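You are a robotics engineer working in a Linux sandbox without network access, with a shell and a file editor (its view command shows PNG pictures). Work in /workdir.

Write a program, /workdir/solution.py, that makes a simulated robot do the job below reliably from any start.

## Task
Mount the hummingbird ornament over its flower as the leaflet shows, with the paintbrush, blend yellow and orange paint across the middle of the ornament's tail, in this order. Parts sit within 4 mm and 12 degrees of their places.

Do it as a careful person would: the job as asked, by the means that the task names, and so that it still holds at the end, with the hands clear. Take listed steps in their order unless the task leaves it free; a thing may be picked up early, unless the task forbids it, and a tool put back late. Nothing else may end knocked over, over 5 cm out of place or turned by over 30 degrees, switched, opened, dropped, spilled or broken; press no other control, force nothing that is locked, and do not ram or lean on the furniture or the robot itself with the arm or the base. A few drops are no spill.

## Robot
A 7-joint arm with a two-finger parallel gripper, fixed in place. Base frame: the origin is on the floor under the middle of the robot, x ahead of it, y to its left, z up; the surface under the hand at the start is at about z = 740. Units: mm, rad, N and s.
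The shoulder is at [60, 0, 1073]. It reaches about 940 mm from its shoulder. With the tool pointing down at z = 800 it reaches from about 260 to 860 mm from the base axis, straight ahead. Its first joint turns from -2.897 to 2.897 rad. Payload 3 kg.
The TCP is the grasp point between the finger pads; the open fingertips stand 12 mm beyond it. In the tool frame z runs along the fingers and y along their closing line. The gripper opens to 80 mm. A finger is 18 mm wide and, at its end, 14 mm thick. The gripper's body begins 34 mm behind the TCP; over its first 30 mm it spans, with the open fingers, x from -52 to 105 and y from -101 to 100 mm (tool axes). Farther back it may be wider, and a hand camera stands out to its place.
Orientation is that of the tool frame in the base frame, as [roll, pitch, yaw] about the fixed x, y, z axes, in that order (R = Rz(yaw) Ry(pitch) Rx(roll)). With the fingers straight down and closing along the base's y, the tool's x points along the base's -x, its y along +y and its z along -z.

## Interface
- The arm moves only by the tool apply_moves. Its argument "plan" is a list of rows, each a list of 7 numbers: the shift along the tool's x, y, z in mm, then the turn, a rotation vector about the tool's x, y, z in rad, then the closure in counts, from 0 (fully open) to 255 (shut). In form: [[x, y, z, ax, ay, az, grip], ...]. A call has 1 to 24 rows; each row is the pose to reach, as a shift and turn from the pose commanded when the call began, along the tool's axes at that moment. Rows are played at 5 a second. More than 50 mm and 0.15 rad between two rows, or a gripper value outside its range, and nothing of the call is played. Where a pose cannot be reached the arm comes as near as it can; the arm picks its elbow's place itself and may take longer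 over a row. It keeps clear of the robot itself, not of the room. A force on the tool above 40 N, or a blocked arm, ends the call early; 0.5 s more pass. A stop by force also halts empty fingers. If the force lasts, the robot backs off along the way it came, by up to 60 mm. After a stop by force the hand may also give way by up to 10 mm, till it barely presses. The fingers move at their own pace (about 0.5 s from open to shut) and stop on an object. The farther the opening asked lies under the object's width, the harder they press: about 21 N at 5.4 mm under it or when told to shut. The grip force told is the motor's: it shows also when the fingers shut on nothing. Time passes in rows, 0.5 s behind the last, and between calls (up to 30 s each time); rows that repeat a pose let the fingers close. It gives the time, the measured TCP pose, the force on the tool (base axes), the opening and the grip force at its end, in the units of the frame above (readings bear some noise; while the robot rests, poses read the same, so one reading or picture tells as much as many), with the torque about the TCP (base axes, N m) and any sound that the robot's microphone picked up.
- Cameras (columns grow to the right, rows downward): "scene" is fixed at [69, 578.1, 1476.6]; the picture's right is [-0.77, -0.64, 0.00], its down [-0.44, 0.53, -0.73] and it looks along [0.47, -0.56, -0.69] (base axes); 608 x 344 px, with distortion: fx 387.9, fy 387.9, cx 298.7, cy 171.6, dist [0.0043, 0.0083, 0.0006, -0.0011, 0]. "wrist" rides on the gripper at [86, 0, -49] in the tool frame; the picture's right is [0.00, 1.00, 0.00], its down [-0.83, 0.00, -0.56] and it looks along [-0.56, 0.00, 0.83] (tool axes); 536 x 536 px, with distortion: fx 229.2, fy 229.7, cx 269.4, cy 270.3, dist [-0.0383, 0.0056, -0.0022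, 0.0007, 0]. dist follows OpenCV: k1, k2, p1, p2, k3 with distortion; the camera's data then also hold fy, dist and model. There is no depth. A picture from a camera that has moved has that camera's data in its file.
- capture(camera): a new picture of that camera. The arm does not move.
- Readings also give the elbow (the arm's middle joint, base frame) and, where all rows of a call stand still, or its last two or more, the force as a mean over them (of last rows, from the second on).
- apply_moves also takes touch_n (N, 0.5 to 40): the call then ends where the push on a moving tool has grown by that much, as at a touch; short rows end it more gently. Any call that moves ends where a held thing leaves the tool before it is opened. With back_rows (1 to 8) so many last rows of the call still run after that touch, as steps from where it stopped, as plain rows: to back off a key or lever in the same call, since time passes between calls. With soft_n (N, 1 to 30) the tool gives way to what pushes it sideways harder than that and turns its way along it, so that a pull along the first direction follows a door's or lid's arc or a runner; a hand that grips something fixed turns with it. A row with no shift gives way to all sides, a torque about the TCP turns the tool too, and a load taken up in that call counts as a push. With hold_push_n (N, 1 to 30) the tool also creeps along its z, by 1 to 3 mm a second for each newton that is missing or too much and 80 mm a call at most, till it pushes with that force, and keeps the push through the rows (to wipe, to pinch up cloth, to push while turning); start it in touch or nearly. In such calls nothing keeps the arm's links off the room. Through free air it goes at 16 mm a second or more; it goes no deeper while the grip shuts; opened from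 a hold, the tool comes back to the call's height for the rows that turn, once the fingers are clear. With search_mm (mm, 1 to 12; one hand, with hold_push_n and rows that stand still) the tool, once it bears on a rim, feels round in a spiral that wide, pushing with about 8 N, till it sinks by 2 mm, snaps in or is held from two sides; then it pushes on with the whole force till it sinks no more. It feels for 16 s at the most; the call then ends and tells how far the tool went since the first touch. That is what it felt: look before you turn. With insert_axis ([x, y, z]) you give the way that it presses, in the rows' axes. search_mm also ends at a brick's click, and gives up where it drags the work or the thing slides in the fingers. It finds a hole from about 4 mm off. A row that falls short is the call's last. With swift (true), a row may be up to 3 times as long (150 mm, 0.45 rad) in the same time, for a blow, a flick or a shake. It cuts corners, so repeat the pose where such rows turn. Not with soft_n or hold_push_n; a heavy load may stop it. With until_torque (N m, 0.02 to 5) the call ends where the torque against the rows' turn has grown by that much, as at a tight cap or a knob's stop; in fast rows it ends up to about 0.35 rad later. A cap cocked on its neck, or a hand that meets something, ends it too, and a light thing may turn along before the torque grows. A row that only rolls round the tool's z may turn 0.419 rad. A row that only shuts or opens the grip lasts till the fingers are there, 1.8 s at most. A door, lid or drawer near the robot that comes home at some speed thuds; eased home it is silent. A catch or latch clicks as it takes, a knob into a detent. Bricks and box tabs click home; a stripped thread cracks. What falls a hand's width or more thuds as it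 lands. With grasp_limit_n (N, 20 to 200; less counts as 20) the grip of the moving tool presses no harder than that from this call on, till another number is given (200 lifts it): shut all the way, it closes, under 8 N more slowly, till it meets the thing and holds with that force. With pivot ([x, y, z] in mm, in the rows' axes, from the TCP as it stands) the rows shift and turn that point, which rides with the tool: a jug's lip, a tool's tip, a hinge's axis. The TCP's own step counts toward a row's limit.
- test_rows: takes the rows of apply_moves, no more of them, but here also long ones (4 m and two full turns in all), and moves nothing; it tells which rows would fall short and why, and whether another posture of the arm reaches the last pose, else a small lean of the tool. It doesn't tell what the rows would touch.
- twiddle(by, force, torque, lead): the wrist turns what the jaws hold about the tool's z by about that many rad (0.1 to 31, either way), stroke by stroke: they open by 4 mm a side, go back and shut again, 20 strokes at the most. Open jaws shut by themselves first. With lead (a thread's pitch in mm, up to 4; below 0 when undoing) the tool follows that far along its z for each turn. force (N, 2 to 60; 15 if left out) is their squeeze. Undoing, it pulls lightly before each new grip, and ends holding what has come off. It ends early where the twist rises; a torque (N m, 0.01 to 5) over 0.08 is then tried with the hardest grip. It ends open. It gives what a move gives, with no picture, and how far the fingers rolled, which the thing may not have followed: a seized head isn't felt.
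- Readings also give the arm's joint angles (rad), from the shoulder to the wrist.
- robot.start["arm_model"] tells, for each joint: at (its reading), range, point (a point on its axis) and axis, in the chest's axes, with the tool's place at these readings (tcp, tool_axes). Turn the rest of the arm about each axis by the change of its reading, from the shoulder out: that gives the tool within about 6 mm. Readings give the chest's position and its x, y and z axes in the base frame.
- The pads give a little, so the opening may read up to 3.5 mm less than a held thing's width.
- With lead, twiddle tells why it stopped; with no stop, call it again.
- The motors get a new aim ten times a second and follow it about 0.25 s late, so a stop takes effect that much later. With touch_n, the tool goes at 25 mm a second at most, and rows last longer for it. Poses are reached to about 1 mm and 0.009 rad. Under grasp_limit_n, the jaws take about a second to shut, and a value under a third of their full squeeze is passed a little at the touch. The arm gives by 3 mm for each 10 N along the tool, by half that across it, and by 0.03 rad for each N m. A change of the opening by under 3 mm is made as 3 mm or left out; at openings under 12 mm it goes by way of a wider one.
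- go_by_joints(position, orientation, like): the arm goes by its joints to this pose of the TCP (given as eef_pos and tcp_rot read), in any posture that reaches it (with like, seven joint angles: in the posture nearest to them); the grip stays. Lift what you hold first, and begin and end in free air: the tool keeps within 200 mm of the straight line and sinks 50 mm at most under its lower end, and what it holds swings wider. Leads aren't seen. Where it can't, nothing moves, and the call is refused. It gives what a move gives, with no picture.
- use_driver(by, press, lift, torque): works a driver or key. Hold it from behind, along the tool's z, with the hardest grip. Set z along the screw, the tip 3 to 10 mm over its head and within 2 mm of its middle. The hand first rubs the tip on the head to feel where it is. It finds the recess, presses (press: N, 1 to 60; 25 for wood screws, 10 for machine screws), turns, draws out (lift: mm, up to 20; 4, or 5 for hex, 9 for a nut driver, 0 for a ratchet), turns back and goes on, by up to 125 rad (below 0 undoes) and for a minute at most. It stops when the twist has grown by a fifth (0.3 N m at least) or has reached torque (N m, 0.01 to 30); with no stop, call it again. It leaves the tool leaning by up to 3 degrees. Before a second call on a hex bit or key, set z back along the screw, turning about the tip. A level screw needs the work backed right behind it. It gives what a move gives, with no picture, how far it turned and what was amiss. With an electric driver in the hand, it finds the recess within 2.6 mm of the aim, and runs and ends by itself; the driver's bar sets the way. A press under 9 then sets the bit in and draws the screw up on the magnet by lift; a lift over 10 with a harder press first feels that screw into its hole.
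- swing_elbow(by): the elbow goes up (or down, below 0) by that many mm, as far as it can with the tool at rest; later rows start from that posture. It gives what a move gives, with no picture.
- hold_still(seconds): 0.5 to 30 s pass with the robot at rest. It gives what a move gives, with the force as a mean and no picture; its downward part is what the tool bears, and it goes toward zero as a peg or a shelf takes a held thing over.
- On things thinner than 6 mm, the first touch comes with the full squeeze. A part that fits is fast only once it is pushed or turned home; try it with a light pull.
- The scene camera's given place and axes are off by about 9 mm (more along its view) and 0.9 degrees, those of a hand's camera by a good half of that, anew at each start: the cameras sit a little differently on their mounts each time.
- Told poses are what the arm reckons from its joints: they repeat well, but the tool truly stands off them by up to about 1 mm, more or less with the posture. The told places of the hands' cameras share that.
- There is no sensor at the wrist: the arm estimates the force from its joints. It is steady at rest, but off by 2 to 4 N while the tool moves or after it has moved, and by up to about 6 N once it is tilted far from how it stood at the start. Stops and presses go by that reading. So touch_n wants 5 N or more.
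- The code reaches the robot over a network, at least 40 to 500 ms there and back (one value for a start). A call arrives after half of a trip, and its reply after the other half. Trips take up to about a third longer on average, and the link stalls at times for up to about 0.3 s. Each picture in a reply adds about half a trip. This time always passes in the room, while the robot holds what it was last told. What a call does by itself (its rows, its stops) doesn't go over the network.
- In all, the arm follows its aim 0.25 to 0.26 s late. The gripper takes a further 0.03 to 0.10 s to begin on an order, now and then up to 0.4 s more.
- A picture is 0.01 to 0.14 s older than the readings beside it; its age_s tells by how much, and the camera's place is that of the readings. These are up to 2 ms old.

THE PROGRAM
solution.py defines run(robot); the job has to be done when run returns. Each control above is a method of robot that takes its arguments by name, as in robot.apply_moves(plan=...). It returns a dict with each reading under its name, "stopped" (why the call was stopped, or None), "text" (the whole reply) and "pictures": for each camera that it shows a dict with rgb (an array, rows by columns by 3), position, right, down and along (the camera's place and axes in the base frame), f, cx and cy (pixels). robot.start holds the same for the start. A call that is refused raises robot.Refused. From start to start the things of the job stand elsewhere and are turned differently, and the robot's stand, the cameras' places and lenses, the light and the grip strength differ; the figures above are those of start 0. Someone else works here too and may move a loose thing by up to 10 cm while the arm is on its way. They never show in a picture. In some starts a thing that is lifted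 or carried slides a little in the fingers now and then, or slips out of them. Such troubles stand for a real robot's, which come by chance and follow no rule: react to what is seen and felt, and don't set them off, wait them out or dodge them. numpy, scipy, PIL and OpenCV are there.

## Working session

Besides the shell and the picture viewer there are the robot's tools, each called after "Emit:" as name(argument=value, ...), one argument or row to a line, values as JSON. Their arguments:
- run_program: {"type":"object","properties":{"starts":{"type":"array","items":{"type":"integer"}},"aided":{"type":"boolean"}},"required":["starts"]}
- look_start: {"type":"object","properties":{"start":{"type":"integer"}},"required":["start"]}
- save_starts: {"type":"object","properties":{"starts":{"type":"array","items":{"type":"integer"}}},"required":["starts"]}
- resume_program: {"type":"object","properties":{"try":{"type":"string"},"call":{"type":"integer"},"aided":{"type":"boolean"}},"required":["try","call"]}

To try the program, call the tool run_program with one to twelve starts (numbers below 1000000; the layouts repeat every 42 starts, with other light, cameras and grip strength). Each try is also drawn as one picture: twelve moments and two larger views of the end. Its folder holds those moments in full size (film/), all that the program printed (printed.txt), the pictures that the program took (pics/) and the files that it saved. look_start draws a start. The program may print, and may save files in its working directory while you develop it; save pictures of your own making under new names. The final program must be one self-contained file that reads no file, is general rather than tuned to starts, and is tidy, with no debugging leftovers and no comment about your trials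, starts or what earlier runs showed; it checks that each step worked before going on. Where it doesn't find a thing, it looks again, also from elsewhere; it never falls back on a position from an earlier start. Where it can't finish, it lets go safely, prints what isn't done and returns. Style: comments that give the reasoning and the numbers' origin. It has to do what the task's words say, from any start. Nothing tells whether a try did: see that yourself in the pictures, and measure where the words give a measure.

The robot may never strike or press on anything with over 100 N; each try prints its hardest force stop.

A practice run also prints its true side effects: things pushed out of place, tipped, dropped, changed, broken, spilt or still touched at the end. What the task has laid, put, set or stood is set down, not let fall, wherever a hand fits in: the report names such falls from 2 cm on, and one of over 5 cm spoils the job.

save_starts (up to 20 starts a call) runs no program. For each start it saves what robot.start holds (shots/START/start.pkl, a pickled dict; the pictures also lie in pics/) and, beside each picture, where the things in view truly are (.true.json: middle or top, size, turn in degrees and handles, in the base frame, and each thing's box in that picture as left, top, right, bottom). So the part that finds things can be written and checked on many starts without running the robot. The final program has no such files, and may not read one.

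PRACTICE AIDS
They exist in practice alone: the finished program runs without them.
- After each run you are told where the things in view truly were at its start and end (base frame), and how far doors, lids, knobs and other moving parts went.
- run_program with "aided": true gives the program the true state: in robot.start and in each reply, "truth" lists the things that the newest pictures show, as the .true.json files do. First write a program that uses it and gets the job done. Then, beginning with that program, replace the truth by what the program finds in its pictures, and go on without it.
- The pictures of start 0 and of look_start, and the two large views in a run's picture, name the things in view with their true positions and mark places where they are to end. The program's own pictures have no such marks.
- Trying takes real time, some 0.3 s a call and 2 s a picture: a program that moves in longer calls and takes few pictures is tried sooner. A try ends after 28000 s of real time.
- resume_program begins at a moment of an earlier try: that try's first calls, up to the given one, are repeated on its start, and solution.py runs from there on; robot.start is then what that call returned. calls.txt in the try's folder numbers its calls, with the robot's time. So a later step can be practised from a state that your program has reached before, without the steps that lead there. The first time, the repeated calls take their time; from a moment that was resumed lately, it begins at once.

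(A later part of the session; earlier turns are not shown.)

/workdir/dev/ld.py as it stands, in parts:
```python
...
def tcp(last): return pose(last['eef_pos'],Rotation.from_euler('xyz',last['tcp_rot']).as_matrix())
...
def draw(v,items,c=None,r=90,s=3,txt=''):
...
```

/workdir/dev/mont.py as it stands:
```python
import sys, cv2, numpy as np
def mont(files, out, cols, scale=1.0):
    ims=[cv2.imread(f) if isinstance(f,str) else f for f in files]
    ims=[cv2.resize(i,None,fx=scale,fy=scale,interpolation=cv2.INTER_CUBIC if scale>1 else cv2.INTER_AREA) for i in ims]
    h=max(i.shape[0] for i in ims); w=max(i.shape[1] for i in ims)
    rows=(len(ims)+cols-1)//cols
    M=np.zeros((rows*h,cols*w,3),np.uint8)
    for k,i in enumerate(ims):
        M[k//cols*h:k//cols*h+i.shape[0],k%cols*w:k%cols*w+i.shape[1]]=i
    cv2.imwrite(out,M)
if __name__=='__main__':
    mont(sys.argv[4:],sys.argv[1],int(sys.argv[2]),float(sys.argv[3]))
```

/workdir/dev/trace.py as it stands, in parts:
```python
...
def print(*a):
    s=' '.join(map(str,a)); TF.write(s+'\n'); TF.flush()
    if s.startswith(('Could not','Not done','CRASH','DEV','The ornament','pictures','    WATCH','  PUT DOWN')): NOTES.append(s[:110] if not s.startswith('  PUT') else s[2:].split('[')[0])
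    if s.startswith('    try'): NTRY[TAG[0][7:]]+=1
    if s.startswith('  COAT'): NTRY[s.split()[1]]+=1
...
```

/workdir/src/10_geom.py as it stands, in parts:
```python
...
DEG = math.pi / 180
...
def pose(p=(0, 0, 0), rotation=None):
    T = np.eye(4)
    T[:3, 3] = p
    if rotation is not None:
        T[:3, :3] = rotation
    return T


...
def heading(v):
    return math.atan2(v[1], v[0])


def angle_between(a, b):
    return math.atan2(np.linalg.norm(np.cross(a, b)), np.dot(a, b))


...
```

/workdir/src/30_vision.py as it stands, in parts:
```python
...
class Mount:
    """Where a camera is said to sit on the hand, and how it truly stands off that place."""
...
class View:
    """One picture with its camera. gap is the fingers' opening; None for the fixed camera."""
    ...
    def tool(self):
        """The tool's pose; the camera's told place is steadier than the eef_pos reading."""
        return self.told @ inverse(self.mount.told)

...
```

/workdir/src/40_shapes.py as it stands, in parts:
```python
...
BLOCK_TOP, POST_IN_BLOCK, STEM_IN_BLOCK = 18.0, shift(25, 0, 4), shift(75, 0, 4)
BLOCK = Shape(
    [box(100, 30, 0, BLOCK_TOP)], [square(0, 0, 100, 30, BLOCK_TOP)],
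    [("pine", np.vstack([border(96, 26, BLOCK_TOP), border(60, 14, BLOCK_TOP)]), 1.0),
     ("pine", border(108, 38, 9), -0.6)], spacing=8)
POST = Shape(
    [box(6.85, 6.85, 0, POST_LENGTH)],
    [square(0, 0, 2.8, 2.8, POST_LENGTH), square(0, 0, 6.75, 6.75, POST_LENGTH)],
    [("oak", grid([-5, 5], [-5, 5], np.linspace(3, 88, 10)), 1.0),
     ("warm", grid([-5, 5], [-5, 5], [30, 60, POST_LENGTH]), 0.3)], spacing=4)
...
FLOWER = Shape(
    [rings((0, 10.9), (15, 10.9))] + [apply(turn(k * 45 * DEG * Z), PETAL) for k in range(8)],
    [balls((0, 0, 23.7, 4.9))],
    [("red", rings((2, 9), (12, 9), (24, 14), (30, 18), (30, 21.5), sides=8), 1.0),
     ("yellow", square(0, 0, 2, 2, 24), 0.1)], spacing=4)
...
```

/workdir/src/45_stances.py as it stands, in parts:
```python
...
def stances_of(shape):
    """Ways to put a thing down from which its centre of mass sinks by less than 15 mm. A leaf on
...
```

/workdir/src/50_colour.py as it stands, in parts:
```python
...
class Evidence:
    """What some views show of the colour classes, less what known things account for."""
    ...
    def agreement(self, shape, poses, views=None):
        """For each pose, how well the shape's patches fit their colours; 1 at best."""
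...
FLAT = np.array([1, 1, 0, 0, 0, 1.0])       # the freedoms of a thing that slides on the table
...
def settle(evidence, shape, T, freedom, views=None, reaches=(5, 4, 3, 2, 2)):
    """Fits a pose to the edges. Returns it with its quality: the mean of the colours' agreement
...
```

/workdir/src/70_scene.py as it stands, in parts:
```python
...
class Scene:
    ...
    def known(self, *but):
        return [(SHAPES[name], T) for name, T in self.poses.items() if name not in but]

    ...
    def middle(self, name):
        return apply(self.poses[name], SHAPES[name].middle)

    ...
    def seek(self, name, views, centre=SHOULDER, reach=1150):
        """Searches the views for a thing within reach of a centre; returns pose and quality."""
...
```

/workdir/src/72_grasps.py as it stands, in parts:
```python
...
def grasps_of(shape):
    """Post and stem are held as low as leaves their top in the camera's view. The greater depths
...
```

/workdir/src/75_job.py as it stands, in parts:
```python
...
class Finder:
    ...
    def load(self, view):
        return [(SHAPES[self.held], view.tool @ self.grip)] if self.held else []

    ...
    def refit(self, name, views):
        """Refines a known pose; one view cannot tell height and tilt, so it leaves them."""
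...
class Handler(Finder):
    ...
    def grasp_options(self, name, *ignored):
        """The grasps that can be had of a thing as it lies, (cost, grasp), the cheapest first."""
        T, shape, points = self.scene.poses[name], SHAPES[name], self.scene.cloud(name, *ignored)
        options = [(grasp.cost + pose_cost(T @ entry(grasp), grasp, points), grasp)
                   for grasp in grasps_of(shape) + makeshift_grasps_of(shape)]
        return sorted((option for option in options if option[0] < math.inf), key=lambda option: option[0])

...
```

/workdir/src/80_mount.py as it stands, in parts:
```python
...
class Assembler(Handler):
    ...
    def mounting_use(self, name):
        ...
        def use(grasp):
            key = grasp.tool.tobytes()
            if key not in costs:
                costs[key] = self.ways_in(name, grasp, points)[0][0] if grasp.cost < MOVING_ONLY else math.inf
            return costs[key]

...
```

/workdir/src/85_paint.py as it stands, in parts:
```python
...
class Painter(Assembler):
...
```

```bash
cd /workdir && head -30 runs/028_start127/trace.txt; echo ------; grep -n -i "brush\|WATCH" runs/028_start95/trace.txt | head -50; echo -----; head -60 runs/028_start66/trace.txt | cut -c1-200
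```

```text
  overview p 0
bearings 11 cam [-3.28, 3.74, -10.82] [-0.5, -0.0, -0.5] missing []
found post p12 [538.0, 599.0, 781.0] tilt 179 truth d[0.8, -0.6, -7.6] yaw-42.0 tilt0 z[744.0, 834.0]
Could not mount the post: the hand cannot get at the post.
found post p14 [538.0, 600.0, 782.0] tilt 179 truth d[0.9, -0.3, -7.3] yaw-42.0 tilt0 z[744.0, 834.0]
Could not mount the post: the hand cannot get at the post.
found post p16 [538.0, 599.0, 782.0] tilt 179 truth d[0.7, -0.5, -6.9] yaw-42.0 tilt0 z[744.0, 834.0]
Could not mount the post: the hand cannot get at the post.
found post p18 [538.0, 599.0, 782.0] tilt 179 truth d[0.7, -0.6, -7.3] yaw-42.0 tilt0 z[744.0, 834.0]
Could not mount the post: the hand cannot get at the post.
found post p20 [537.0, 600.0, 782.0] tilt 180 truth d[0.4, -0.2, -7.0] yaw-42.0 tilt0 z[744.0, 834.0]
Could not mount the post: the hand cannot get at the post.
found post p22 [538.0, 600.0, 782.0] tilt 179 truth d[0.9, -0.3, -7.2] yaw-42.0 tilt0 z[744.0, 834.0]
Could not mount the post: the hand cannot get at the post.
found post p24 [538.0, 600.0, 782.0] tilt 179 truth d[1.0, -0.3, -6.5] yaw-42.0 tilt0 z[744.0, 834.0]
Could not mount the post: the hand cannot get at the post.
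found post p26 [538.0, 600.0, 783.0] tilt 179 truth d[0.8, -0.2, -6.3] yaw-42.0 tilt0 z[744.0, 834.0]
Could not mount the post: the hand cannot get at the post.
found post p28 [538.0, 599.0, 782.0] tilt 178 truth d[0.8, -0.8, -6.6] yaw-42.0 tilt0 z[744.0, 834.0]
Could not mount the post: the hand cannot get at the post.
found post p30 [538.0, 599.0, 782.0] tilt 178 truth d[1.0, -0.5, -7.2] yaw-42.0 tilt0 z[744.0, 834.0]
Could not mount the post: the hand cannot get at the post.
Not done: mount the post; mount the stem; mount the lower leaf; mount the upper leaf; mount the flower; mount the bird; paint the tail yellow; paint the tail orange; check the ornament
pictures 32 real 217 robot 153.0
------
49:    WATCH moved brush 16
102:found brush p72 [550.0, 626.0, 744.0] tilt 1 truth d[3.4, 7.9, -8.9] yaw-2.0 tilt3 z[746.0, 759.0]
103:Could not paint the tail yellow: the hand cannot get at the brush.
115:found brush p83 [551.0, 626.0, 746.0] tilt 1 truth d[3.9, 7.7, -7.4] yaw-2.0 tilt3 z[746.0, 759.0]
116:Could not paint the tail yellow: the hand cannot get at the brush.
128:found brush p94 [551.0, 624.0, 746.0] tilt 3 truth d[4.1, 6.3, -6.6] yaw-2.0 tilt3 z[746.0, 759.0]
129:Could not paint the tail yellow: the hand cannot get at the brush.
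141:found brush p105 [551.0, 624.0, 748.0] tilt 4 truth d[3.9, 5.8, -4.9] yaw-2.0 tilt3 z[746.0, 759.0]
142:  take brush #251 at [-15.7, 0.0, 9.8] z [0.17, 0.0, -0.98] y [0.0, -1.0, 0.0]
143:Could not paint the tail yellow: the brush is not where it was.
155:found brush p117 [551.0, 626.0, 745.0] tilt 1 truth d[4.0, 7.7, -8.4] yaw-2.0 tilt3 z[746.0, 759.0]
156:Could not paint the tail yellow: the hand cannot get at the brush.
168:found brush p128 [551.0, 626.0, 744.0] tilt 1 truth d[3.7, 8.2, -8.9] yaw-2.0 tilt3 z[746.0, 759.0]
169:Could not paint the tail yellow: the hand cannot get at the brush.
181:found brush p139 [550.0, 624.0, 748.0] tilt 3 truth d[3.0, 5.9, -5.4] yaw-2.0 tilt3 z[746.0, 759.0]
182:  take brush #316 at [-15.9, 0.0, 10.8] z [0.17, 0.0, -0.98] y [0.0, -1.0, 0.0]
183:Could not paint the tail yellow: the brush is not where it was.
195:found brush p149 [551.0, 625.0, 746.0] tilt 1 truth d[4.0, 7.0, -6.8] yaw-2.0 tilt3 z[746.0, 759.0]
196:Could not paint the tail yellow: the hand cannot get at the brush.
208:found brush p160 [551.0, 624.0, 747.0] tilt 3 truth d[3.9, 6.3, -5.9] yaw-2.0 tilt3 z[746.0, 759.0]
209:  take brush #356 at [-30.0, 0.0, 10.0] z [0.0, 0.0, -1.0] y [0.0, -1.0, 0.0]
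210:Could not paint the tail yellow: the brush is not where it was.
222:found brush p172 [551.0, 624.0, 747.0] tilt 3 truth d[3.8, 6.0, -6.2] yaw-2.0 tilt3 z[746.0, 759.0]
223:Could not paint the tail yellow: the hand cannot get at the brush.
-----
  overview p 0
bearings 11 cam [-0.31, 1.17, 6.01] [0.2, 0.5, -0.4] missing []
found post p12 [236.0, 735.0, 789.0] tilt 0 truth d[0.1, -0.3, 0.0] yaw11.0 tilt0 z[744.0, 834.0]
  take post #27 at [0.0, 0.0, 68.0] z [0.0, 0.0, -1.0] y [0.0, 1.0, 0.0]
    #34 1 {'grasp_limit_n': 25.0} -> z811.5 gap14.0 F[3.4, -1.8, 1.9] 
  insert post #35 [(0.0, 0)]
    grip p15 q0.99 [0.2, 0.3] -0.1 truth d[-1.0, -0.8, -0.1] yaw-180.0 tilt0 z[804.0, 894.0] 
    grip p16 q0.98 [-0.0, 0.0] -0.0 truth d[-0.2, -0.9, -0.6] yaw-180.0 tilt0 z[776.0, 867.0] 
    grip p17 q0.99 [0.1, -0.0] -0.0 truth d[-1.1, -0.6, -0.3] yaw-180.0 tilt0 z[772.0, 862.0] 
    try #43 [0.0, 0.0] IN
    home at 0.4 F3.0
    sight post p18 1.01 [-0.22, -0.49, 0.0] [-0.6, 0.3, 0.2] truth d[-0.1, -0.5, -0.4] yaw-180.0 tilt0 z[744.0, 834.0]
      off 0.0 0.7
found stem p20 [285.0, 744.0, 778.0] tilt 0 truth d[-0.9, -0.2, 0.0] yaw11.0 tilt0 z[744.0, 812.0]
  take stem #51 at [0.0, 0.0, 46.0] z [0.17, 0.0, -0.98] y [0.0, 1.0, 0.0]
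    #57 1 {'grasp_limit_n': 25.0} -> z790.0 gap7.9 F[2.3, -1.8, 1.5] 
  insert stem #58 [(np.float64(0.2), 0)]
    grip p23 q0.99 [-0.2, -0.1] -0.5 truth d[-0.1, -0.1, 0.3] yaw90.0 tilt0 z[805.0, 873.0] 
    grip p24 q0.99 [-0.0, 0.0] -0.2 truth d[-0.7, -0.3, 0.7] yaw91.0 tilt0 z[776.0, 845.0] 
    grip p25 q0.99 [0.1, 0.0] 0.1 truth d[-0.7, -0.2, -0.3] yaw91.0 tilt0 z[771.0, 840.0] 
    try #65 [0.0, 0.0] IN
    home at 0.3 F1.5
    sight stem p26 1.00 [-0.06, -0.14, 0.45] [-0.1, 0.3, 0.1] truth d[-1.0, 0.0, 0.0] yaw90.0 tilt0 z[744.0, 812.0]
      off 0.5 0.3
found lower leaf p28 [275.0, 519.0, 746.0] tilt 0 truth d[-1.3, -0.4, 0.5] yaw-11.0 tilt0 z[740.0, 753.0]
  take lower leaf #73 at [-1.3, 0.0, 15.4] z [0.17, 0.0, -0.98] y [0.0, 1.0, 0.0]
    #81 1 {'grasp_limit_n': 25.0} -> z755.8 gap15.7 F[1.0, -1.1, 1.0] 
  insert lower leaf #82 [(np.float64(0.8), 12)]
    grip p31 q0.97 [-0.4, -0.3] -0.1 truth d[-0.7, -1.4, -0.2] yaw90.0 tilt0 z[856.0, 869.0] 
    sight stem p31 0.92 [0.02, -0.05, 0.0] [-0.0, -0.4, 0.9] 
    grip p32 q0.97 [-0.0, 0.0] -0.1 truth d[-0.1, -0.8, 0.4] yaw91.0 tilt0 z[829.0, 842.0] 
    sight stem p32 0.97 [-0.06, -0.2, 0.0] [-0.3, 0.2, -0.3] 
    grip p33 q0.98 [-0.1, 0.1] -0.0 truth d[-0.3, -0.7, 0.2] yaw90.0 tilt0 z[823.0, 837.0] 
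    sight stem p33 0.98 [-0.03, -0.15, 0.0] [-0.1, 0.7, -0.4] 
    try #89 [0.0, 0.0] IN
    home at 11.6 F-0.6
    sight lower leaf p34 0.94 [0.06, 0.13, -0.14] [-0.4, -0.1, 1.3] truth d[-0.8, -1.2, -0.0] yaw92.0 tilt0 z[760.0, 773.0]
      off 0.5 1.4
found upper leaf p36 [150.0, 558.0, 746.0] tilt 0 truth d[-1.0, 0.1, 0.5] yaw-89.0 tilt0 z[740.0, 753.0]
  take upper leaf #98 at [0.0, -1.6, 18.4] z [0.0, 0.17, -0.98] y [-1.0, 0.0, 0.0]
    #106 1 {'grasp_limit_n': 25.0} -> z758.1 gap15.7 F[1.0, -0.5, -0.7] 
  insert upper leaf #107 [(np.float64(0.1), 0)]
    grip p39 q0.96 [-0.5, 0.3] 0.5 truth d[-1.8, 0.9, 0.7] yaw0.0 tilt0 z[855.0, 868.0] 
    sight stem p39 0.94 [0.07, -0.1, 0.0] [-0.3, -0.3, 0.9] 
    grip p40 q0.96 [-0.1, 0.1] 0.0 truth d[-1.8, 0.5, 0.1] yaw0.0 tilt1 z[829.0, 843.0] 
    sight stem p40 1.00 [0.0, 0.19, 0.0] [-0.0, 0.4, -0.4] 
    grip p41 q0.98 [0.0, -0.0] 0.1 truth d[-1.3, 0.8, -0.6] yaw0.0 tilt1 z[824.0, 837.0] 
    sight stem p41 0.97 [0.03, 0.1, 0.0] [0.0, 0.5, -0.5] 
    try #114 [0.0, 0.0] IN
    home at 0.4 F2.1
    sight upper leaf p42 0.87 [0.1, 0.74, -0.1] [-1.0, 4.2, 0.1] truth d[-1.4, 1.4, -0.5] yaw1.0 tilt6 z[768.0, 788.0]
      off 1.6 4.4
found flower p44 [367.0, 513.0, 755.0] tilt 0 truth d[-0.3, 0.0, 0.4] yaw-161.0 tilt0 z[740.0, 770.0]
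  take flower #123 at [0.0, 0.0, 27.0] z [0.07, -0.16, -0.98] y [0.92, 0.38, 0.0]
Could not mount the flower: the flower is not where it was.
found flower p48 [315.0, 597.0, 754.0] tilt 67 truth d[-0.1, -0.6, 0.4] yaw-120.0 tilt67 z[728.0, 780.0]
  take flower #133 at [-6.0, -6.0, 9.1] z [0.66, 0.66, -0.34] y [0.71, -0.71, 0.0]
    #140 1 {'grasp_limit_n': 25.0} -> z760.0 gap22.0 F[2.0, 0.6, 0.9] 
  PUT DOWN flower #141 [262.58, 467.28, 751.38] [-53.6, 49.0, -27.2]
    grip p51 q0.91 [-0.2, 0.4] -0.3 truth d[-0.2, -0.8, 0.2] yaw-64.0 tilt72 z[755.0, 816.0] 
```

```bash
cd /workdir && sed -n 60,110p runs/028_start66/trace.txt | cut -c1-200; python3 dev/v3.py 028_start66 46r,47r,48,51,52,53 110 2 3 268
```

```text
    grip p51 q0.91 [-0.2, 0.4] -0.3 truth d[-0.2, -0.8, 0.2] yaw-64.0 tilt72 z[755.0, 816.0] 
    #144 17 {'touch_n': 5.5} -> z761.6 gap22.0 F[1.3, -1.7, 2.0] stopped in row 17: the force on the tool changed by as much as was ask
found flower p53 [277.0, 471.0, 754.0] tilt 67 truth d[-0.3, 0.1, 0.1] yaw-64.0 tilt67 z[728.0, 780.0]
  take flower #150 at [4.0, 4.0, 8.1] z [-0.66, -0.66, -0.34] y [-0.71, 0.71, 0.0]
    #156 1 {'grasp_limit_n': 25.0} -> z756.8 gap21.4 F[1.5, -1.8, 1.2] 
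  PUT DOWN flower #157 [287.79, 480.45, 749.84] [36.2, -53.9, -19.3]
    grip p56 q0.95 [-0.2, 0.4] -0.2 truth d[0.2, 0.2, -0.6] yaw113.0 tilt65 z[760.0, 814.0] 
    #161 18 {'touch_n': 5.5} -> z756.7 gap21.4 F[2.2, -2.1, 3.4] stopped in row 18: the force on the tool changed by as much as was ask
found flower p58 [274.0, 474.0, 754.0] tilt 68 truth d[-0.6, -0.5, 0.3] yaw113.0 tilt67 z[728.0, 780.0]
  take flower #167 at [4.2, 4.2, 7.0] z [-0.7, -0.7, -0.17] y [-0.71, 0.71, 0.0]
    #173 1 {'grasp_limit_n': 25.0} -> z757.3 gap21.8 F[2.2, -1.5, 0.9] 
  PUT DOWN flower #174 [287.79, 480.45, 749.84] [36.2, -53.9, -19.3]
    grip p61 q0.93 [-0.3, 0.1] 0.2 truth d[0.0, -0.2, -0.3] yaw114.0 tilt64 z[760.0, 812.0] 
    #177 18 {'touch_n': 5.5} -> z757.3 gap21.8 F[2.9, -1.9, 2.6] stopped in row 18: the force on the tool changed by as much as was ask
found flower p63 [275.0, 474.0, 754.0] tilt 67 truth d[-0.7, -0.6, 0.4] yaw114.0 tilt67 z[728.0, 780.0]
  take flower #183 at [4.2, 4.2, 7.0] z [-0.7, -0.7, -0.17] y [-0.71, 0.71, 0.0]
    #189 1 {'grasp_limit_n': 25.0} -> z757.1 gap21.6 F[1.8, 0.0, 2.0] 
  PUT DOWN flower #190 [287.79, 480.45, 749.84] [36.2, -53.9, -19.3]
    grip p66 q0.91 [-0.3, 0.2] 0.2 truth d[-0.3, -0.5, 0.2] yaw113.0 tilt65 z[759.0, 811.0] 
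    #193 17 {'touch_n': 5.5} -> z757.0 gap21.6 F[1.3, -1.2, 2.6] stopped in row 17: the force on the tool changed by as much as was ask
found flower p68 [275.0, 475.0, 755.0] tilt 67 truth d[-0.5, -0.8, 0.6] yaw113.0 tilt67 z[728.0, 780.0]
  take flower #199 at [4.2, 4.2, 7.0] z [-0.7, -0.7, -0.17] y [-0.71, 0.71, 0.0]
    #205 1 {'grasp_limit_n': 25.0} -> z756.8 gap21.6 F[1.1, -0.1, 0.9] 
  PUT DOWN flower #206 [287.79, 480.45, 749.84] [36.2, -53.9, -19.3]
    grip p71 q0.92 [-0.1, 0.5] -0.1 truth d[-0.6, -0.4, -0.0] yaw113.0 tilt65 z[760.0, 812.0] 
    #209 18 {'touch_n': 5.5} -> z756.9 gap21.6 F[2.8, -1.1, 2.0] stopped in row 18: the force on the tool changed by as much as was ask
Could not mount the flower: the flower cannot be held as it has to be.
found flower p73 [274.0, 474.0, 754.0] tilt 67 truth d[-1.1, -1.0, 0.0] yaw114.0 tilt67 z[728.0, 780.0]
  take flower #216 at [4.2, 4.2, 7.0] z [-0.7, -0.7, -0.17] y [-0.71, 0.71, 0.0]
    #222 1 {'grasp_limit_n': 25.0} -> z756.3 gap21.6 F[1.3, -0.2, -0.5] 
  PUT DOWN flower #223 [287.79, 480.45, 749.84] [36.2, -53.9, -19.3]
    grip p76 q0.92 [-0.2, 0.1] 0.1 truth d[0.2, -0.5, -0.3] yaw114.0 tilt65 z[761.0, 813.0] 
    #226 18 {'touch_n': 5.5} -> z756.3 gap21.6 F[1.1, -1.6, 1.3] stopped in row 18: the force on the tool changed by as much as was ask
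found flower p78 [274.0, 475.0, 755.0] tilt 68 truth d[-0.5, -0.2, 0.7] yaw114.0 tilt67 z[728.0, 780.0]
  take flower #232 at [4.2, 4.2, 7.0] z [-0.7, -0.7, -0.17] y [-0.71, 0.71, 0.0]
    #238 1 {'grasp_limit_n': 25.0} -> z756.9 gap21.6 F[0.8, -1.6, 0.1] 
  PUT DOWN flower #239 [287.79, 480.45, 749.84] [36.2, -53.9, -19.3]
    grip p81 q0.91 [-0.5, 0.3] -0.1 truth d[-0.8, 0.1, 0.4] yaw113.0 tilt64 z[760.0, 812.0] 
    #242 18 {'touch_n': 5.5} -> z757.0 gap21.6 F[1.9, -0.6, 0.4] stopped in row 18: the force on the tool changed by as much as was ask
found flower p83 [274.0, 474.0, 754.0] tilt 68 truth d[-0.6, -0.7, 0.3] yaw113.0 tilt67 z[728.0, 780.0]
  take flower #248 at [4.2, 4.2, 7.0] z [-0.7, -0.7, -0.17] y [-0.71, 0.71, 0.0]
    #254 1 {'grasp_limit_n': 25.0} -> z757.3 gap21.8 F[2.5, -0.8, 0.3] 
  PUT DOWN flower #255 [287.79, 480.45, 749.84] [36.2, -53.9, -19.3]
    grip p86 q0.91 [-0.1, 0.1] 0.2 truth d[-0.8, -0.2, 0.2] yaw113.0 tilt64 z[761.0, 813.0] 
    #258 18 {'touch_n': 5.5} -> z757.0 gap21.6 F[1.1, -1.2, 1.5] stopped in row 18: the force on the tool changed by as much as was ask
found flower p88 [275.0, 474.0, 755.0] tilt 67 truth d[-0.3, -0.5, 0.6] yaw113.0 tilt67 z[728.0, 780.0]
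  take flower #264 at [4.2, 4.2, 7.0] z [-0.7, -0.7, -0.17] y [-0.71, 0.71, 0.0]
    #270 1 {'grasp_limit_n': 25.0} -> z756.2 gap21.4 F[2.0, -1.0, 1.3] 
  PUT DOWN flower #271 [287.79, 480.45, 749.84] [36.2, -53.9, -19.3]
    grip p91 q0.92 [-0.4, 0.5] -0.2 truth d[-0.0, 0.0, -0.1] yaw113.0 tilt64 z[760.0, 812.0] 
found flower p93 [276.0, 475.0, 754.0] tilt 67 truth d[-0.3, -0.1, 0.3] yaw113.0 tilt67 z[728.0, 780.0]
```

View /workdir/dev/a.png

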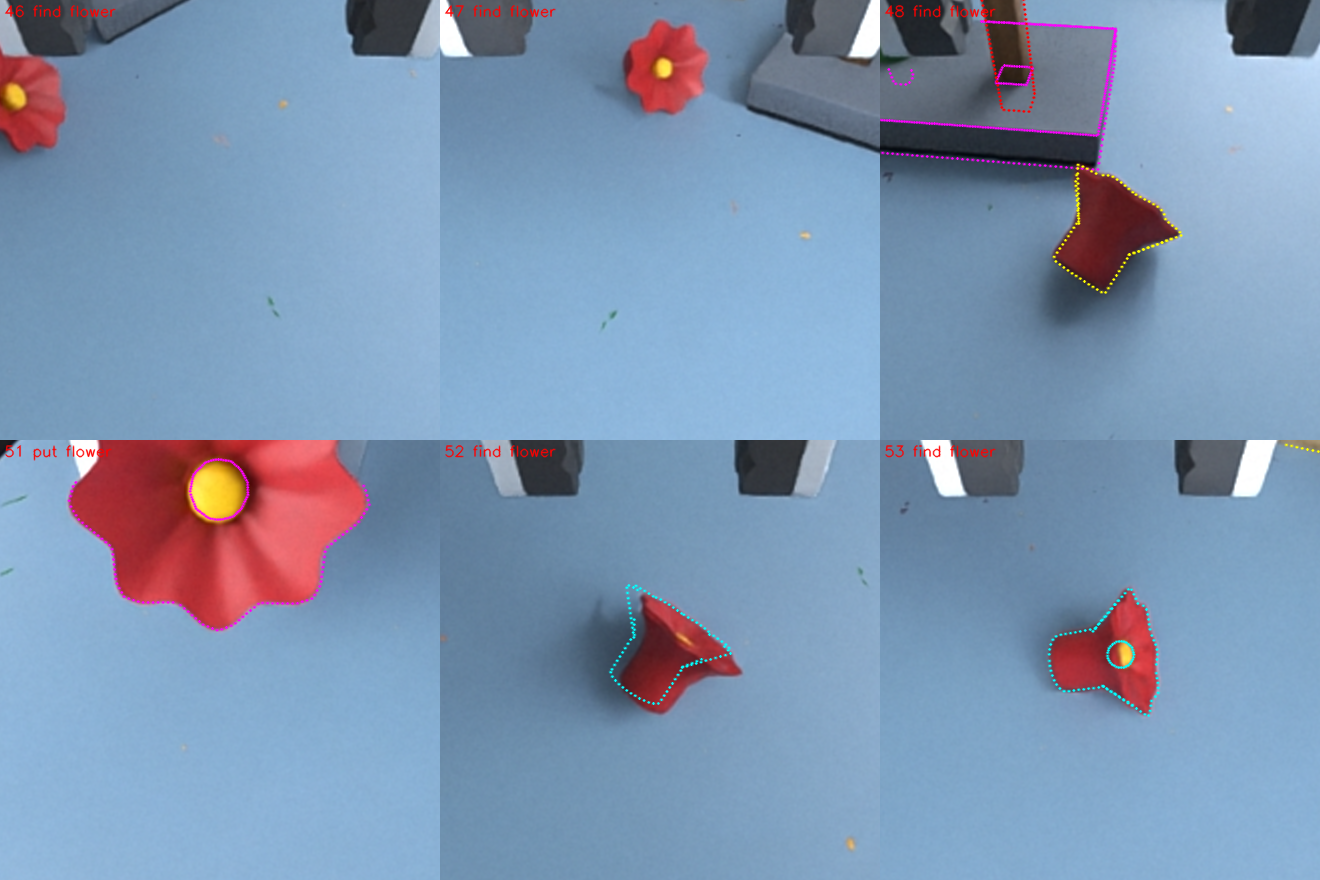

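```bash
cd /workdir && cat > dev/g2.py <<'E'
exec(open('/workdir/dev/ld.py').read())
L=pickle.load(open('runs/028_start66/log.pkl','rb'))
for k in range(43,50):
    l=L[k]; t=[x for x in l['truth'] if x['name']=='clay flower']
    T=tcp(l['last'])
    print(k,l['tag'],l['n'],T[:3,3].round(),T[:3,2].round(2),l['last']['finger_gap'],[ (x['centre'],x['tilt']) for x in t],l['poses']['flower'][:3,3].round() if 'flower' in l['poses'] else None,l['last']['stopped'])
E
python3 dev/g2.py; sed -n 120,135p runs/028_start66/calls.txt | cut -c1-200; ls runs/028_start66
```

```text
43 find flower 120 [382. 538. 848.] [-0.21 -0.35 -0.91] 27.7 [([367.0, 513.0, 755.0], 0)] [367. 513. 740.] None
44 find flower 123 [377. 494. 849.] [-0.05  0.09 -0.99] 27.7 [([367.0, 513.0, 755.0], 0)] [367. 513. 740.] None
45 take flower 126 [375. 512. 811.] [-0.17  0.01 -0.99] 53.6 [([315.0, 598.0, 754.0], 67)] [367. 513. 740.] None
46 find flower 129 [381. 538. 848.] [-0.21 -0.35 -0.91] 53.6 [([315.0, 598.0, 754.0], 67)] [367. 513. 740.] None
47 find flower 131 [378. 494. 849.] [-0.05  0.09 -0.99] 53.6 [([315.0, 598.0, 754.0], 67)] [367. 513. 740.] None
48 find flower 133 [303. 598. 849.] [ 0.1   0.   -0.99] 53.6 [([315.0, 598.0, 754.0], 67)] [367. 513. 740.] None
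49 take flower 137 [305. 604. 804.] [ 0.04 -0.03 -1.  ] 31.7 [([315.0, 598.0, 754.0], 67)] [303. 604. 748.] None
120 261.8 s capture
121 265.4 s apply_moves
122 267.1 s go_by_joints
123 267.3 s capture
124 279.2 s apply_moves
125 282.2 s apply_moves
126 282.4 s capture
127 284.4 s hold_still
128 289.9 s apply_moves
129 290.1 s capture
130 293.9 s apply_moves
131 294.1 s capture
132 301.2 s apply_moves
133 301.4 s capture
134 320.0 s apply_moves
135 325.7 s apply_moves
calls.txt
film
film.png
log.pkl
pics
printed.txt
solution.py
trace.txt
```

```bash
cd /workdir && cat > dev/f4.py <<'E'
__name__='x'
exec(open('/workdir/dev/ld.py').read())
def jobat(run,k):
    L=pickle.load(open(f'runs/{run}/log.pkl','rb')); l=L[k]
    J=Painter.__new__(Painter); sc=J.scene=Scene([69,578,1476]); sc.poses=dict(l['poses']); sc.fixtures=l['fixtures']; sc.table=ConvexHull(l['table']); J.held=None; J.brush_home=None
    J.arm=type('A',(),{})(); J.arm.mount=Mount(l['told']); sc.mounted=list(l['mounted']); J.arm.pose=tcp(l['last']); J.arm.gap=l['last']['finger_gap']
    return J
E
cat > dev/f5.py <<'E'
exec(open('/workdir/dev/f4.py').read())
for k in (49,59):
    J=jobat('028_start66',k); sc=J.scene
    o=J.grasp_options('flower'); use=J.mounting_use('flower')
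    print(len(o))
    for c,g in o[:40:3]: print(round(c,2),g.width,g.tool[:3,2].round(2),(sc.poses['flower']@g.tool)[:3,2].round(2),round(use(g),2))
    print('mount', [(round(c,2),round(use(g),2)) for c,g in o if g.cost<1][:30])
    u=[g for g in grasps_of(FLOWER) if g.cost<1 and use(g)<10]
    print(len(u),sorted({(g.width,round(angle_between(g.tool[:3,2],-Z)/DEG)) for g in u}))
for s in stances_of(FLOWER): print((round(angle_between(s.pose[:3,2],Z)/DEG),round(s.fall,1),round(angle_between(s.rest[:3,2],Z)/DEG)),end=' ')
E
python3 dev/f5.py
```

```text
73
0.5 20 [ 0.66  0.66 -0.34] [ 0.05 -0.03 -1.  ] inf
0.62 20 [ 0.66  0.66 -0.34] [ 0.05 -0.03 -1.  ] inf
0.69 20 [ 0.66  0.66 -0.34] [ 0.05 -0.03 -1.  ] inf
0.81 20 [ 0.66  0.66 -0.34] [ 0.05 -0.03 -1.  ] inf
3.03 44 [ 0.7   0.7  -0.17] [ 0.2  -0.11 -0.97] inf
3.08 44 [ 0.71  0.71 -0.  ] [ 0.34 -0.19 -0.92] inf
3.1 44 [ 0.75  0.57 -0.34] [-0.02 -0.13 -0.99] inf
3.17 44 [0.78 0.6  0.17] [ 0.41 -0.38 -0.83] inf
3.24 44 [ 0.66  0.66 -0.34] [ 0.05 -0.03 -1.  ] inf
3.27 44 [ 0.78  0.6  -0.17] [ 0.13 -0.22 -0.97] inf
3.3 44 [ 0.85  0.49 -0.17] [ 0.06 -0.33 -0.94] inf
3.32 44 [ 0.71  0.71 -0.  ] [ 0.34 -0.19 -0.92] inf
3.33 44 [ 0.79  0.61 -0.  ] [ 0.27 -0.31 -0.91] inf
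3.35 44 [ 0.87  0.5  -0.  ] [ 0.2  -0.41 -0.89] inf
mount [(0.5, inf), (0.53, inf), (0.58, inf), (0.62, inf), (0.65, inf), (0.67, inf), (0.69, inf), (0.7, inf), (0.79, inf), (0.81, inf), (0.9, inf), (11.77, inf), (11.88, inf)]
168 [(42, 0), (42, 10), (42, 20), (42, 30)]
123
0.52 20 [-0.7  -0.7  -0.17] [-0.2  -0.08 -0.98] inf
0.58 20 [-0.71 -0.71  0.  ] [-0.35 -0.14 -0.92] inf
0.7 20 [-0.71 -0.71 -0.  ] [-0.35 -0.14 -0.92] inf
0.79 20 [-0.66 -0.66 -0.34] [-0.04 -0.01 -1.  ] inf
0.9 20 [-0.66 -0.66 -0.34] [-0.04 -0.01 -1.  ] inf
3.02 44 [-0.7  -0.7  -0.17] [-0.2  -0.08 -0.98] inf
3.06 44 [-0.57 -0.75 -0.34] [ 0.01 -0.12 -0.99] inf
3.07 44 [-0.78 -0.6  -0.17] [-0.25  0.04 -0.97] inf
3.08 44 [-0.61 -0.79 -0.  ] [-0.3  -0.26 -0.92] inf
3.09 44 [-0.79 -0.61  0.  ] [-0.4  -0.02 -0.92] inf
3.17 44 [-0.78 -0.6   0.17] [-0.54 -0.08 -0.83] inf
3.27 44 [-0.47 -0.81 -0.34] [ 0.06 -0.23 -0.97] inf
3.27 44 [-0.6  -0.78 -0.17] [-0.15 -0.2  -0.97] inf
3.28 44 [-0.57 -0.75 -0.34] [ 0.01 -0.12 -0.99] inf
mount [(0.52, inf), (0.52, inf), (0.58, inf), (0.58, inf), (0.64, inf), (0.64, inf), (0.7, inf), (0.7, inf), (0.78, inf), (0.79, inf), (0.79, inf), (0.9, inf), (0.9, inf), (0.9, inf)]
168 [(42, 0), (42, 10), (42, 20), (42, 30)]
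(75, np.float64(1.9), 71) (96, np.float64(7.2), 71) (98, np.float64(8.1), 71) (65, np.float64(1.2), 71) (79, np.float64(4.0), 71) (86, np.float64(6.2), 71) (109, np.float64(9.7), 71) (115, np.float64(10.6), 71) (65, np.float64(1.2), 71) (78, np.float64(4.1), 71) (97, np.float64(8.8), 71) (100, np.float64(9.6), 71) (119, np.float64(11.3), 71) (67, np.float64(0.8), 71) (74, np.float64(1.2), 71) (84, np.float64(5.4), 71) (109, np.float64(9.7), 71) (115, np.float64(10.6), 71) (76, np.float64(1.9), 71) (84, np.float64(4.4), 71) (103, np.float64(8.7), 71) (65, np.float64(1.4), 71) (76, np.float64(3.3), 71) (87, np.float64(6.7), 71) (109, np.float64(10.8), 71) (116, np.float64(11.2), 71) (50, np.float64(3.5), 71) (62, np.float64(1.7), 71) (74, np.float64(2.4), 71) (85, np.float64(6.1), 71) (100, np.float64(9.5), 71) (117, np.float64(10.6), 71) (131, np.float64(12.3), 180) (46, np.float64(3.8), 71) (57, np.float64(2.5), 71) (112, np.float64(9.6), 71) (121, np.float64(10.3), 71) (134, np.float64(11.9), 180) (49, np.float64(3.5), 71) (61, np.float64(2.0), 71) (124, np.float64(13.1), 180) (132, np.float64(12.6), 180) (43, np.float64(4.1), 71) (67, np.float64(0.9), 71) (111, np.float64(9.2), 71) (127, np.float64(12.6), 180) (132, np.float64(11.6), 180) (59, np.float64(2.3), 71) (77, np.float64(3.6), 71) (94, np.float64(7.8), 71) (108, np.float64(9.8), 71) (117, np.float64(10.6), 71) (81, np.float64(4.9), 71) (86, np.float64(6.6), 71) (100, np.float64(9.6), 71) (115, np.float64(11.2), 71) (81, np.float64(3.9), 71) (87, np.float64(5.7), 71) (99, np.float64(8.1), 71) (49, np.float64(3.6), 71) (64, np.float64(1.5), 71) (75, np.float64(2.8), 71) (95, np.float64(7.8), 71) (110, np.float64(10.5), 71) (112, np.float64(10.9), 71) (129, np.float64(12.4), 180) (44, np.float64(4.0), 71) (53, np.float64(3.1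), 71) (122, np.float64(13.3), 180) (142, np.float64(11.3), 180) (27, np.float64(3.1), 0) (30, np.float64(3.2), 0) (142, np.float64(10.4), 180) (153, np.float64(8.8), 180) (26, np.float64(3.0), 0) (31, np.float64(3.2), 0) (148, np.float64(10.2), 180) (152, np.float64(9.1), 180) (27, np.float64(3.1), 0) (39, np.float64(4.2), 71) (136, np.float64(11.8), 180) (156, np.float64(7.8), 180) (47, np.float64(3.7), 71) (53, np.float64(3.1), 71) (128, np.float64(13.0), 180) (142, np.float64(11.4), 180) (51, np.float64(3.4), 71) (62, np.float64(1.7), 71) (79, np.float64(3.9), 71) (89, np.float64(7.1), 71) (107, np.float64(9.7), 71) (122, np.float64(11.0), 71) (131, np.float64(12.3), 180) (83, np.float64(4.4), 71) (86, np.float64(4.9), 71) (104, np.float64(8.9), 71) (68, np.float64(0.6), 71) (76, np.float64(3.0), 71) (86, np.float64(5.4), 71) (102, np.float64(9.6), 71) (115, np.float64(10.8), 71) (51, np.float64(3.4), 71) (54, np.float64(2.9), 71) (70, np.float64(0.2), 71) (111, np.float64(9.4), 71) (121, np.float64(13.0), 180) (135, np.float64(11.6), 180) (29, np.float64(3.1), 0) (46, np.float64(3.9), 71) (142, np.float64(10.6), 180) (153, np.float64(8.4), 180) (21, np.float64(2.7), 0) (151, np.float64(9.6), 180) (157, np.float64(7.9), 180) (22, np.float64(2.9), 0) (159, np.float64(7.4), 180) (22, np.float64(2.8), 0) (160, np.float64(6.9), 180) (28, np.float64(3.1), 0) (35, np.float64(4.4), 71) (150, np.float64(8.9), 180) (51, np.float64(3.3), 71) (65, np.float64(1.2), 71) (125, np.float64(12.0), 180) (134, np.float64(11.5), 180) (67, np.float64(0.9), 71) (69, np.float64(0.4), 71) (95, np.float64(7.4), 71) (98, np.float64(7.9), 71) (112, np.float64(10.6), 71) (67, np.float64(0.8), 71) (78, np.float64(3.9), 71) (83, np.float64(5.7), 71) (104, np.float64(10.0), 71) (117, np.float64(11.2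), 71) (46, np.float64(3.8), 71) (59, np.float64(2.2), 71) (124, np.float64(13.2), 180) (135, np.float64(12.4), 180) (24, np.float64(2.9), 0) (32, np.float64(3.2), 0) (145, np.float64(10.8), 180) (154, np.float64(8.6), 180) (8, np.float64(1.4), 0) (161, np.float64(6.5), 180) (3, np.float64(0.6), 0) (174, np.float64(2.4), 180) (9, np.float64(1.5), 0) (161, np.float64(6.8), 180) (27, np.float64(3.1), 0) (34, np.float64(4.4), 71) (151, np.float64(9.5), 180) (158, np.float64(7.7), 180) (47, np.float64(3.7), 71) (55, np.float64(2.8), 71) (121, np.float64(11.3), 71) (136, np.float64(12.2), 180) (66, np.float64(1.1), 71) (82, np.float64(5.1), 71) (96, np.float64(8.8), 71) (100, np.float64(9.4), 71) (114, np.float64(11.0), 71) (68, np.float64(0.7), 71) (75, np.float64(2.6), 71) (89, np.float64(7.2), 71) (102, np.float64(8.2), 71) (115, np.float64(10.9), 71) (50, np.float64(3.4), 71) (62, np.float64(1.8), 71) (68, np.float64(0.6), 71) (128, np.float64(12.1), 180) (134, np.float64(11.8), 180) (28, np.float64(3.1), 0) (36, np.float64(4.3), 71) (139, np.float64(11.0), 180) (152, np.float64(9.2), 180) (26, np.float64(3.0), 0) (31, np.float64(3.2), 0) (157, np.float64(7.8), 180) (20, np.float64(2.7), 0) (171, np.float64(3.5), 180) (20, np.float64(2.7), 0) (161, np.float64(6.3), 180) (24, np.float64(3.0), 0) (34, np.float64(4.3), 71) (148, np.float64(9.8), 180) (153, np.float64(8.4), 180) (49, np.float64(3.6), 71) (59, np.float64(2.2), 71) (71, np.float64(0.1), 71) (111, np.float64(9.5), 71) (126, np.float64(11.8), 180) (132, np.float64(12.4), 180) (67, np.float64(0.8), 71) (69, np.float64(0.5), 71) (95, np.float64(7.1), 71) (107, np.float64(10.2), 71) (112, np.float64(10.7), 71) (77, np.float64(2.6), 71) (89, np.float64(5.8), 71) (102, np.float64(8.2), 71) (50, np.float64(3.4), 71) (60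, np.float64(2.1), 71) (70, np.float64(1.1), 71) (86, np.float64(5.9), 71) (108, np.float64(10.6), 71) (128, np.float64(12.3), 180) (49, np.float64(3.5), 71) (53, np.float64(3.2), 71) (122, np.float64(13.2), 180) (137, np.float64(12.0), 180) (25, np.float64(3.0), 0) (37, np.float64(4.3), 71) (141, np.float64(10.6), 180) (154, np.float64(8.6), 180) (28, np.float64(3.1), 0) (35, np.float64(4.4), 71) (146, np.float64(10.7), 180) (157, np.float64(7.9), 180) (29, np.float64(3.2), 0) (34, np.float64(4.3), 71) (150, np.float64(8.9), 180) (155, np.float64(7.8), 180) (47, np.float64(3.7), 71) (53, np.float64(3.2), 71) (127, np.float64(13.1), 180) (134, np.float64(12.5), 180) (50, np.float64(3.5), 71) (63, np.float64(1.7), 71) (72, np.float64(0.9), 71) (84, np.float64(5.6), 71) (107, np.float64(10.2), 71) (116, np.float64(11.2), 71) (81, np.float64(3.9), 71) (88, np.float64(5.8), 71) (103, np.float64(8.7), 71) (67, np.float64(0.9), 71) (75, np.float64(3.1), 71) (86, np.float64(6.5), 71) (105, np.float64(10.2), 71) (116, np.float64(11.2), 71) (67, np.float64(0.9), 71) (79, np.float64(3.7), 71) (84, np.float64(5.2), 71) (108, np.float64(10.2), 71) (119, np.float64(10.6), 71) (46, np.float64(3.8), 71) (62, np.float64(1.8), 71) (69, np.float64(0.5), 71) (123, np.float64(12.2), 180) (134, np.float64(12.2), 180) (41, np.float64(4.2), 71) (58, np.float64(2.4), 71) (124, np.float64(13.2), 180) (131, np.float64(12.6), 180) (50, np.float64(3.5), 71) (52, np.float64(3.2), 71) (68, np.float64(0.6), 71) (126, np.float64(11.9), 180) (133, np.float64(12.0), 180) (49, np.float64(3.5), 71) (56, np.float64(2.7), 71) (77, np.float64(3.3), 71) (85, np.float64(6.1), 71) (109, np.float64(9.8), 71) (123, np.float64(11.0), 71) (132, np.float64(12.2), 180) (72, np.float64(1.9), 71) (95, np.float64(8.5), 71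) (98, np.float64(9.2), 71) (81, np.float64(3.5), 71) (85, np.float64(5.2), 71) (105, np.float64(8.8), 71) (68, np.float64(0.7), 71) (76, np.float64(3.0), 71) (97, np.float64(7.8), 71) (107, np.float64(9.8), 71) (114, np.float64(10.9), 71) (66, np.float64(1.2), 71) (75, np.float64(3.1), 71) (89, np.float64(7.1), 71) (111, np.float64(10.9), 71) (115, np.float64(11.1), 71) (65, np.float64(1.3), 71) (74, np.float64(2.7), 71) (84, np.float64(5.8), 71) (102, np.float64(8.2), 71) (114, np.float64(10.9), 71) (80, np.float64(3.6), 71) (90, np.float64(6.0), 71) (100, np.float64(8.0), 71) (180, np.float64(0.0), 180) (71, np.float64(0.0), 71) (71, np.float64(0.0), 71) (71, np.float64(0.0), 71) (71, np.float64(0.0), 71) (71, np.float64(0.0), 71) (71, np.float64(0.0), 71) (71, np.float64(0.0), 71) (0, np.float64(0.0), 0) (71, np.float64(0.0), 71) 
```

```bash
cd /workdir && cat >> dev/f4.py <<'E'
def viewsat(run,ks):
    L=pickle.load(open('runs/'+run+'/log.pkl','rb')); m=Mount(L[-1]['told']); m.error=L[-1]['error']; m.calibrated=True; m.table_colour=L[-1]['colour']; V=[]
    for k in ks:
        l=L[k]; v=View(l['pic'],m,l['last']['finger_gap']); v.l,v.truth,v.tag=l,l.get('truth'),l['tag']; V.append(v)
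    return V
def f6(T): return f"{T[:3,3].round(1).tolist()} tilt{angle_between(T[:3,2],Z)/DEG:.0f} yaw{heading(T[:3,0])/DEG:.0f}"
E
cat > dev/f5.py <<'E'
exec(open('/workdir/dev/f4.py').read())
run='028_start127'
J=jobat(run,11); V=viewsat(run,[11,12]); sc=J.scene
print(f6(sc.poses['post']),f6(sc.poses['block']),f6(sc.poses['block']@POST_IN_BLOCK),[t for t in V[0].truth if 'post' in t['name'] or 'block' in t['name']])
for vs in (V[:1],V):
    T,q=J.refit('post',vs); print('refit',f6(T),q)
    T,q=sc.seek('post',vs,sc.middle('post'),200); print('seek',f6(T),q)
ev=Evidence(V,sc.known('post'))
T=sc.poses['block']@POST_IN_BLOCK; T2,q=settle(ev,POST,T,FLAT,V); print(f6(T2),q,ev.agreement(POST,T2,V))
ims=[draw(v,[(POST,T2),(BLOCK,sc.poses['block'])],r=110,s=3) for v in V]; mont(ims,'dev/a.png',2,1)
E
python3 dev/f5.py
```

```text
[538.4, 600.0, 744.0] tilt0 yaw-42 [519.7, 616.7, 740.0] tilt0 yaw-42 [538.4, 600.0, 744.0] tilt0 yaw-42 [{'name': 'oak post', 'centre': [537.0, 600.0, 789.0], 'size': [14.0, 14.0, 90.0], 'yaw': -42.0, 'tilt': 0, 'foot_top_z': [744.0, 834.0]}, {'name': 'drying block', 'centre': [518.0, 617.0, 749.0], 'size': [200.0, 60.0, 18.0], 'yaw': -42.0, 'tilt': 0, 'foot_top_z': [740.0, 758.0]}]
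refit [538.4, 601.2, 744.0] tilt0 yaw-43 0.8443868378940979
seek [538.5, 601.3, 744.0] tilt0 yaw47 0.8472190004222444
refit [537.4, 600.5, 744.0] tilt0 yaw-42 0.7783396188586444
seek [537.5, 601.0, 834.3] tilt180 yaw-31 0.8503553511106897
[537.4, 600.5, 744.0] tilt0 yaw-42 0.7783396188586444 0.891922790725885
```

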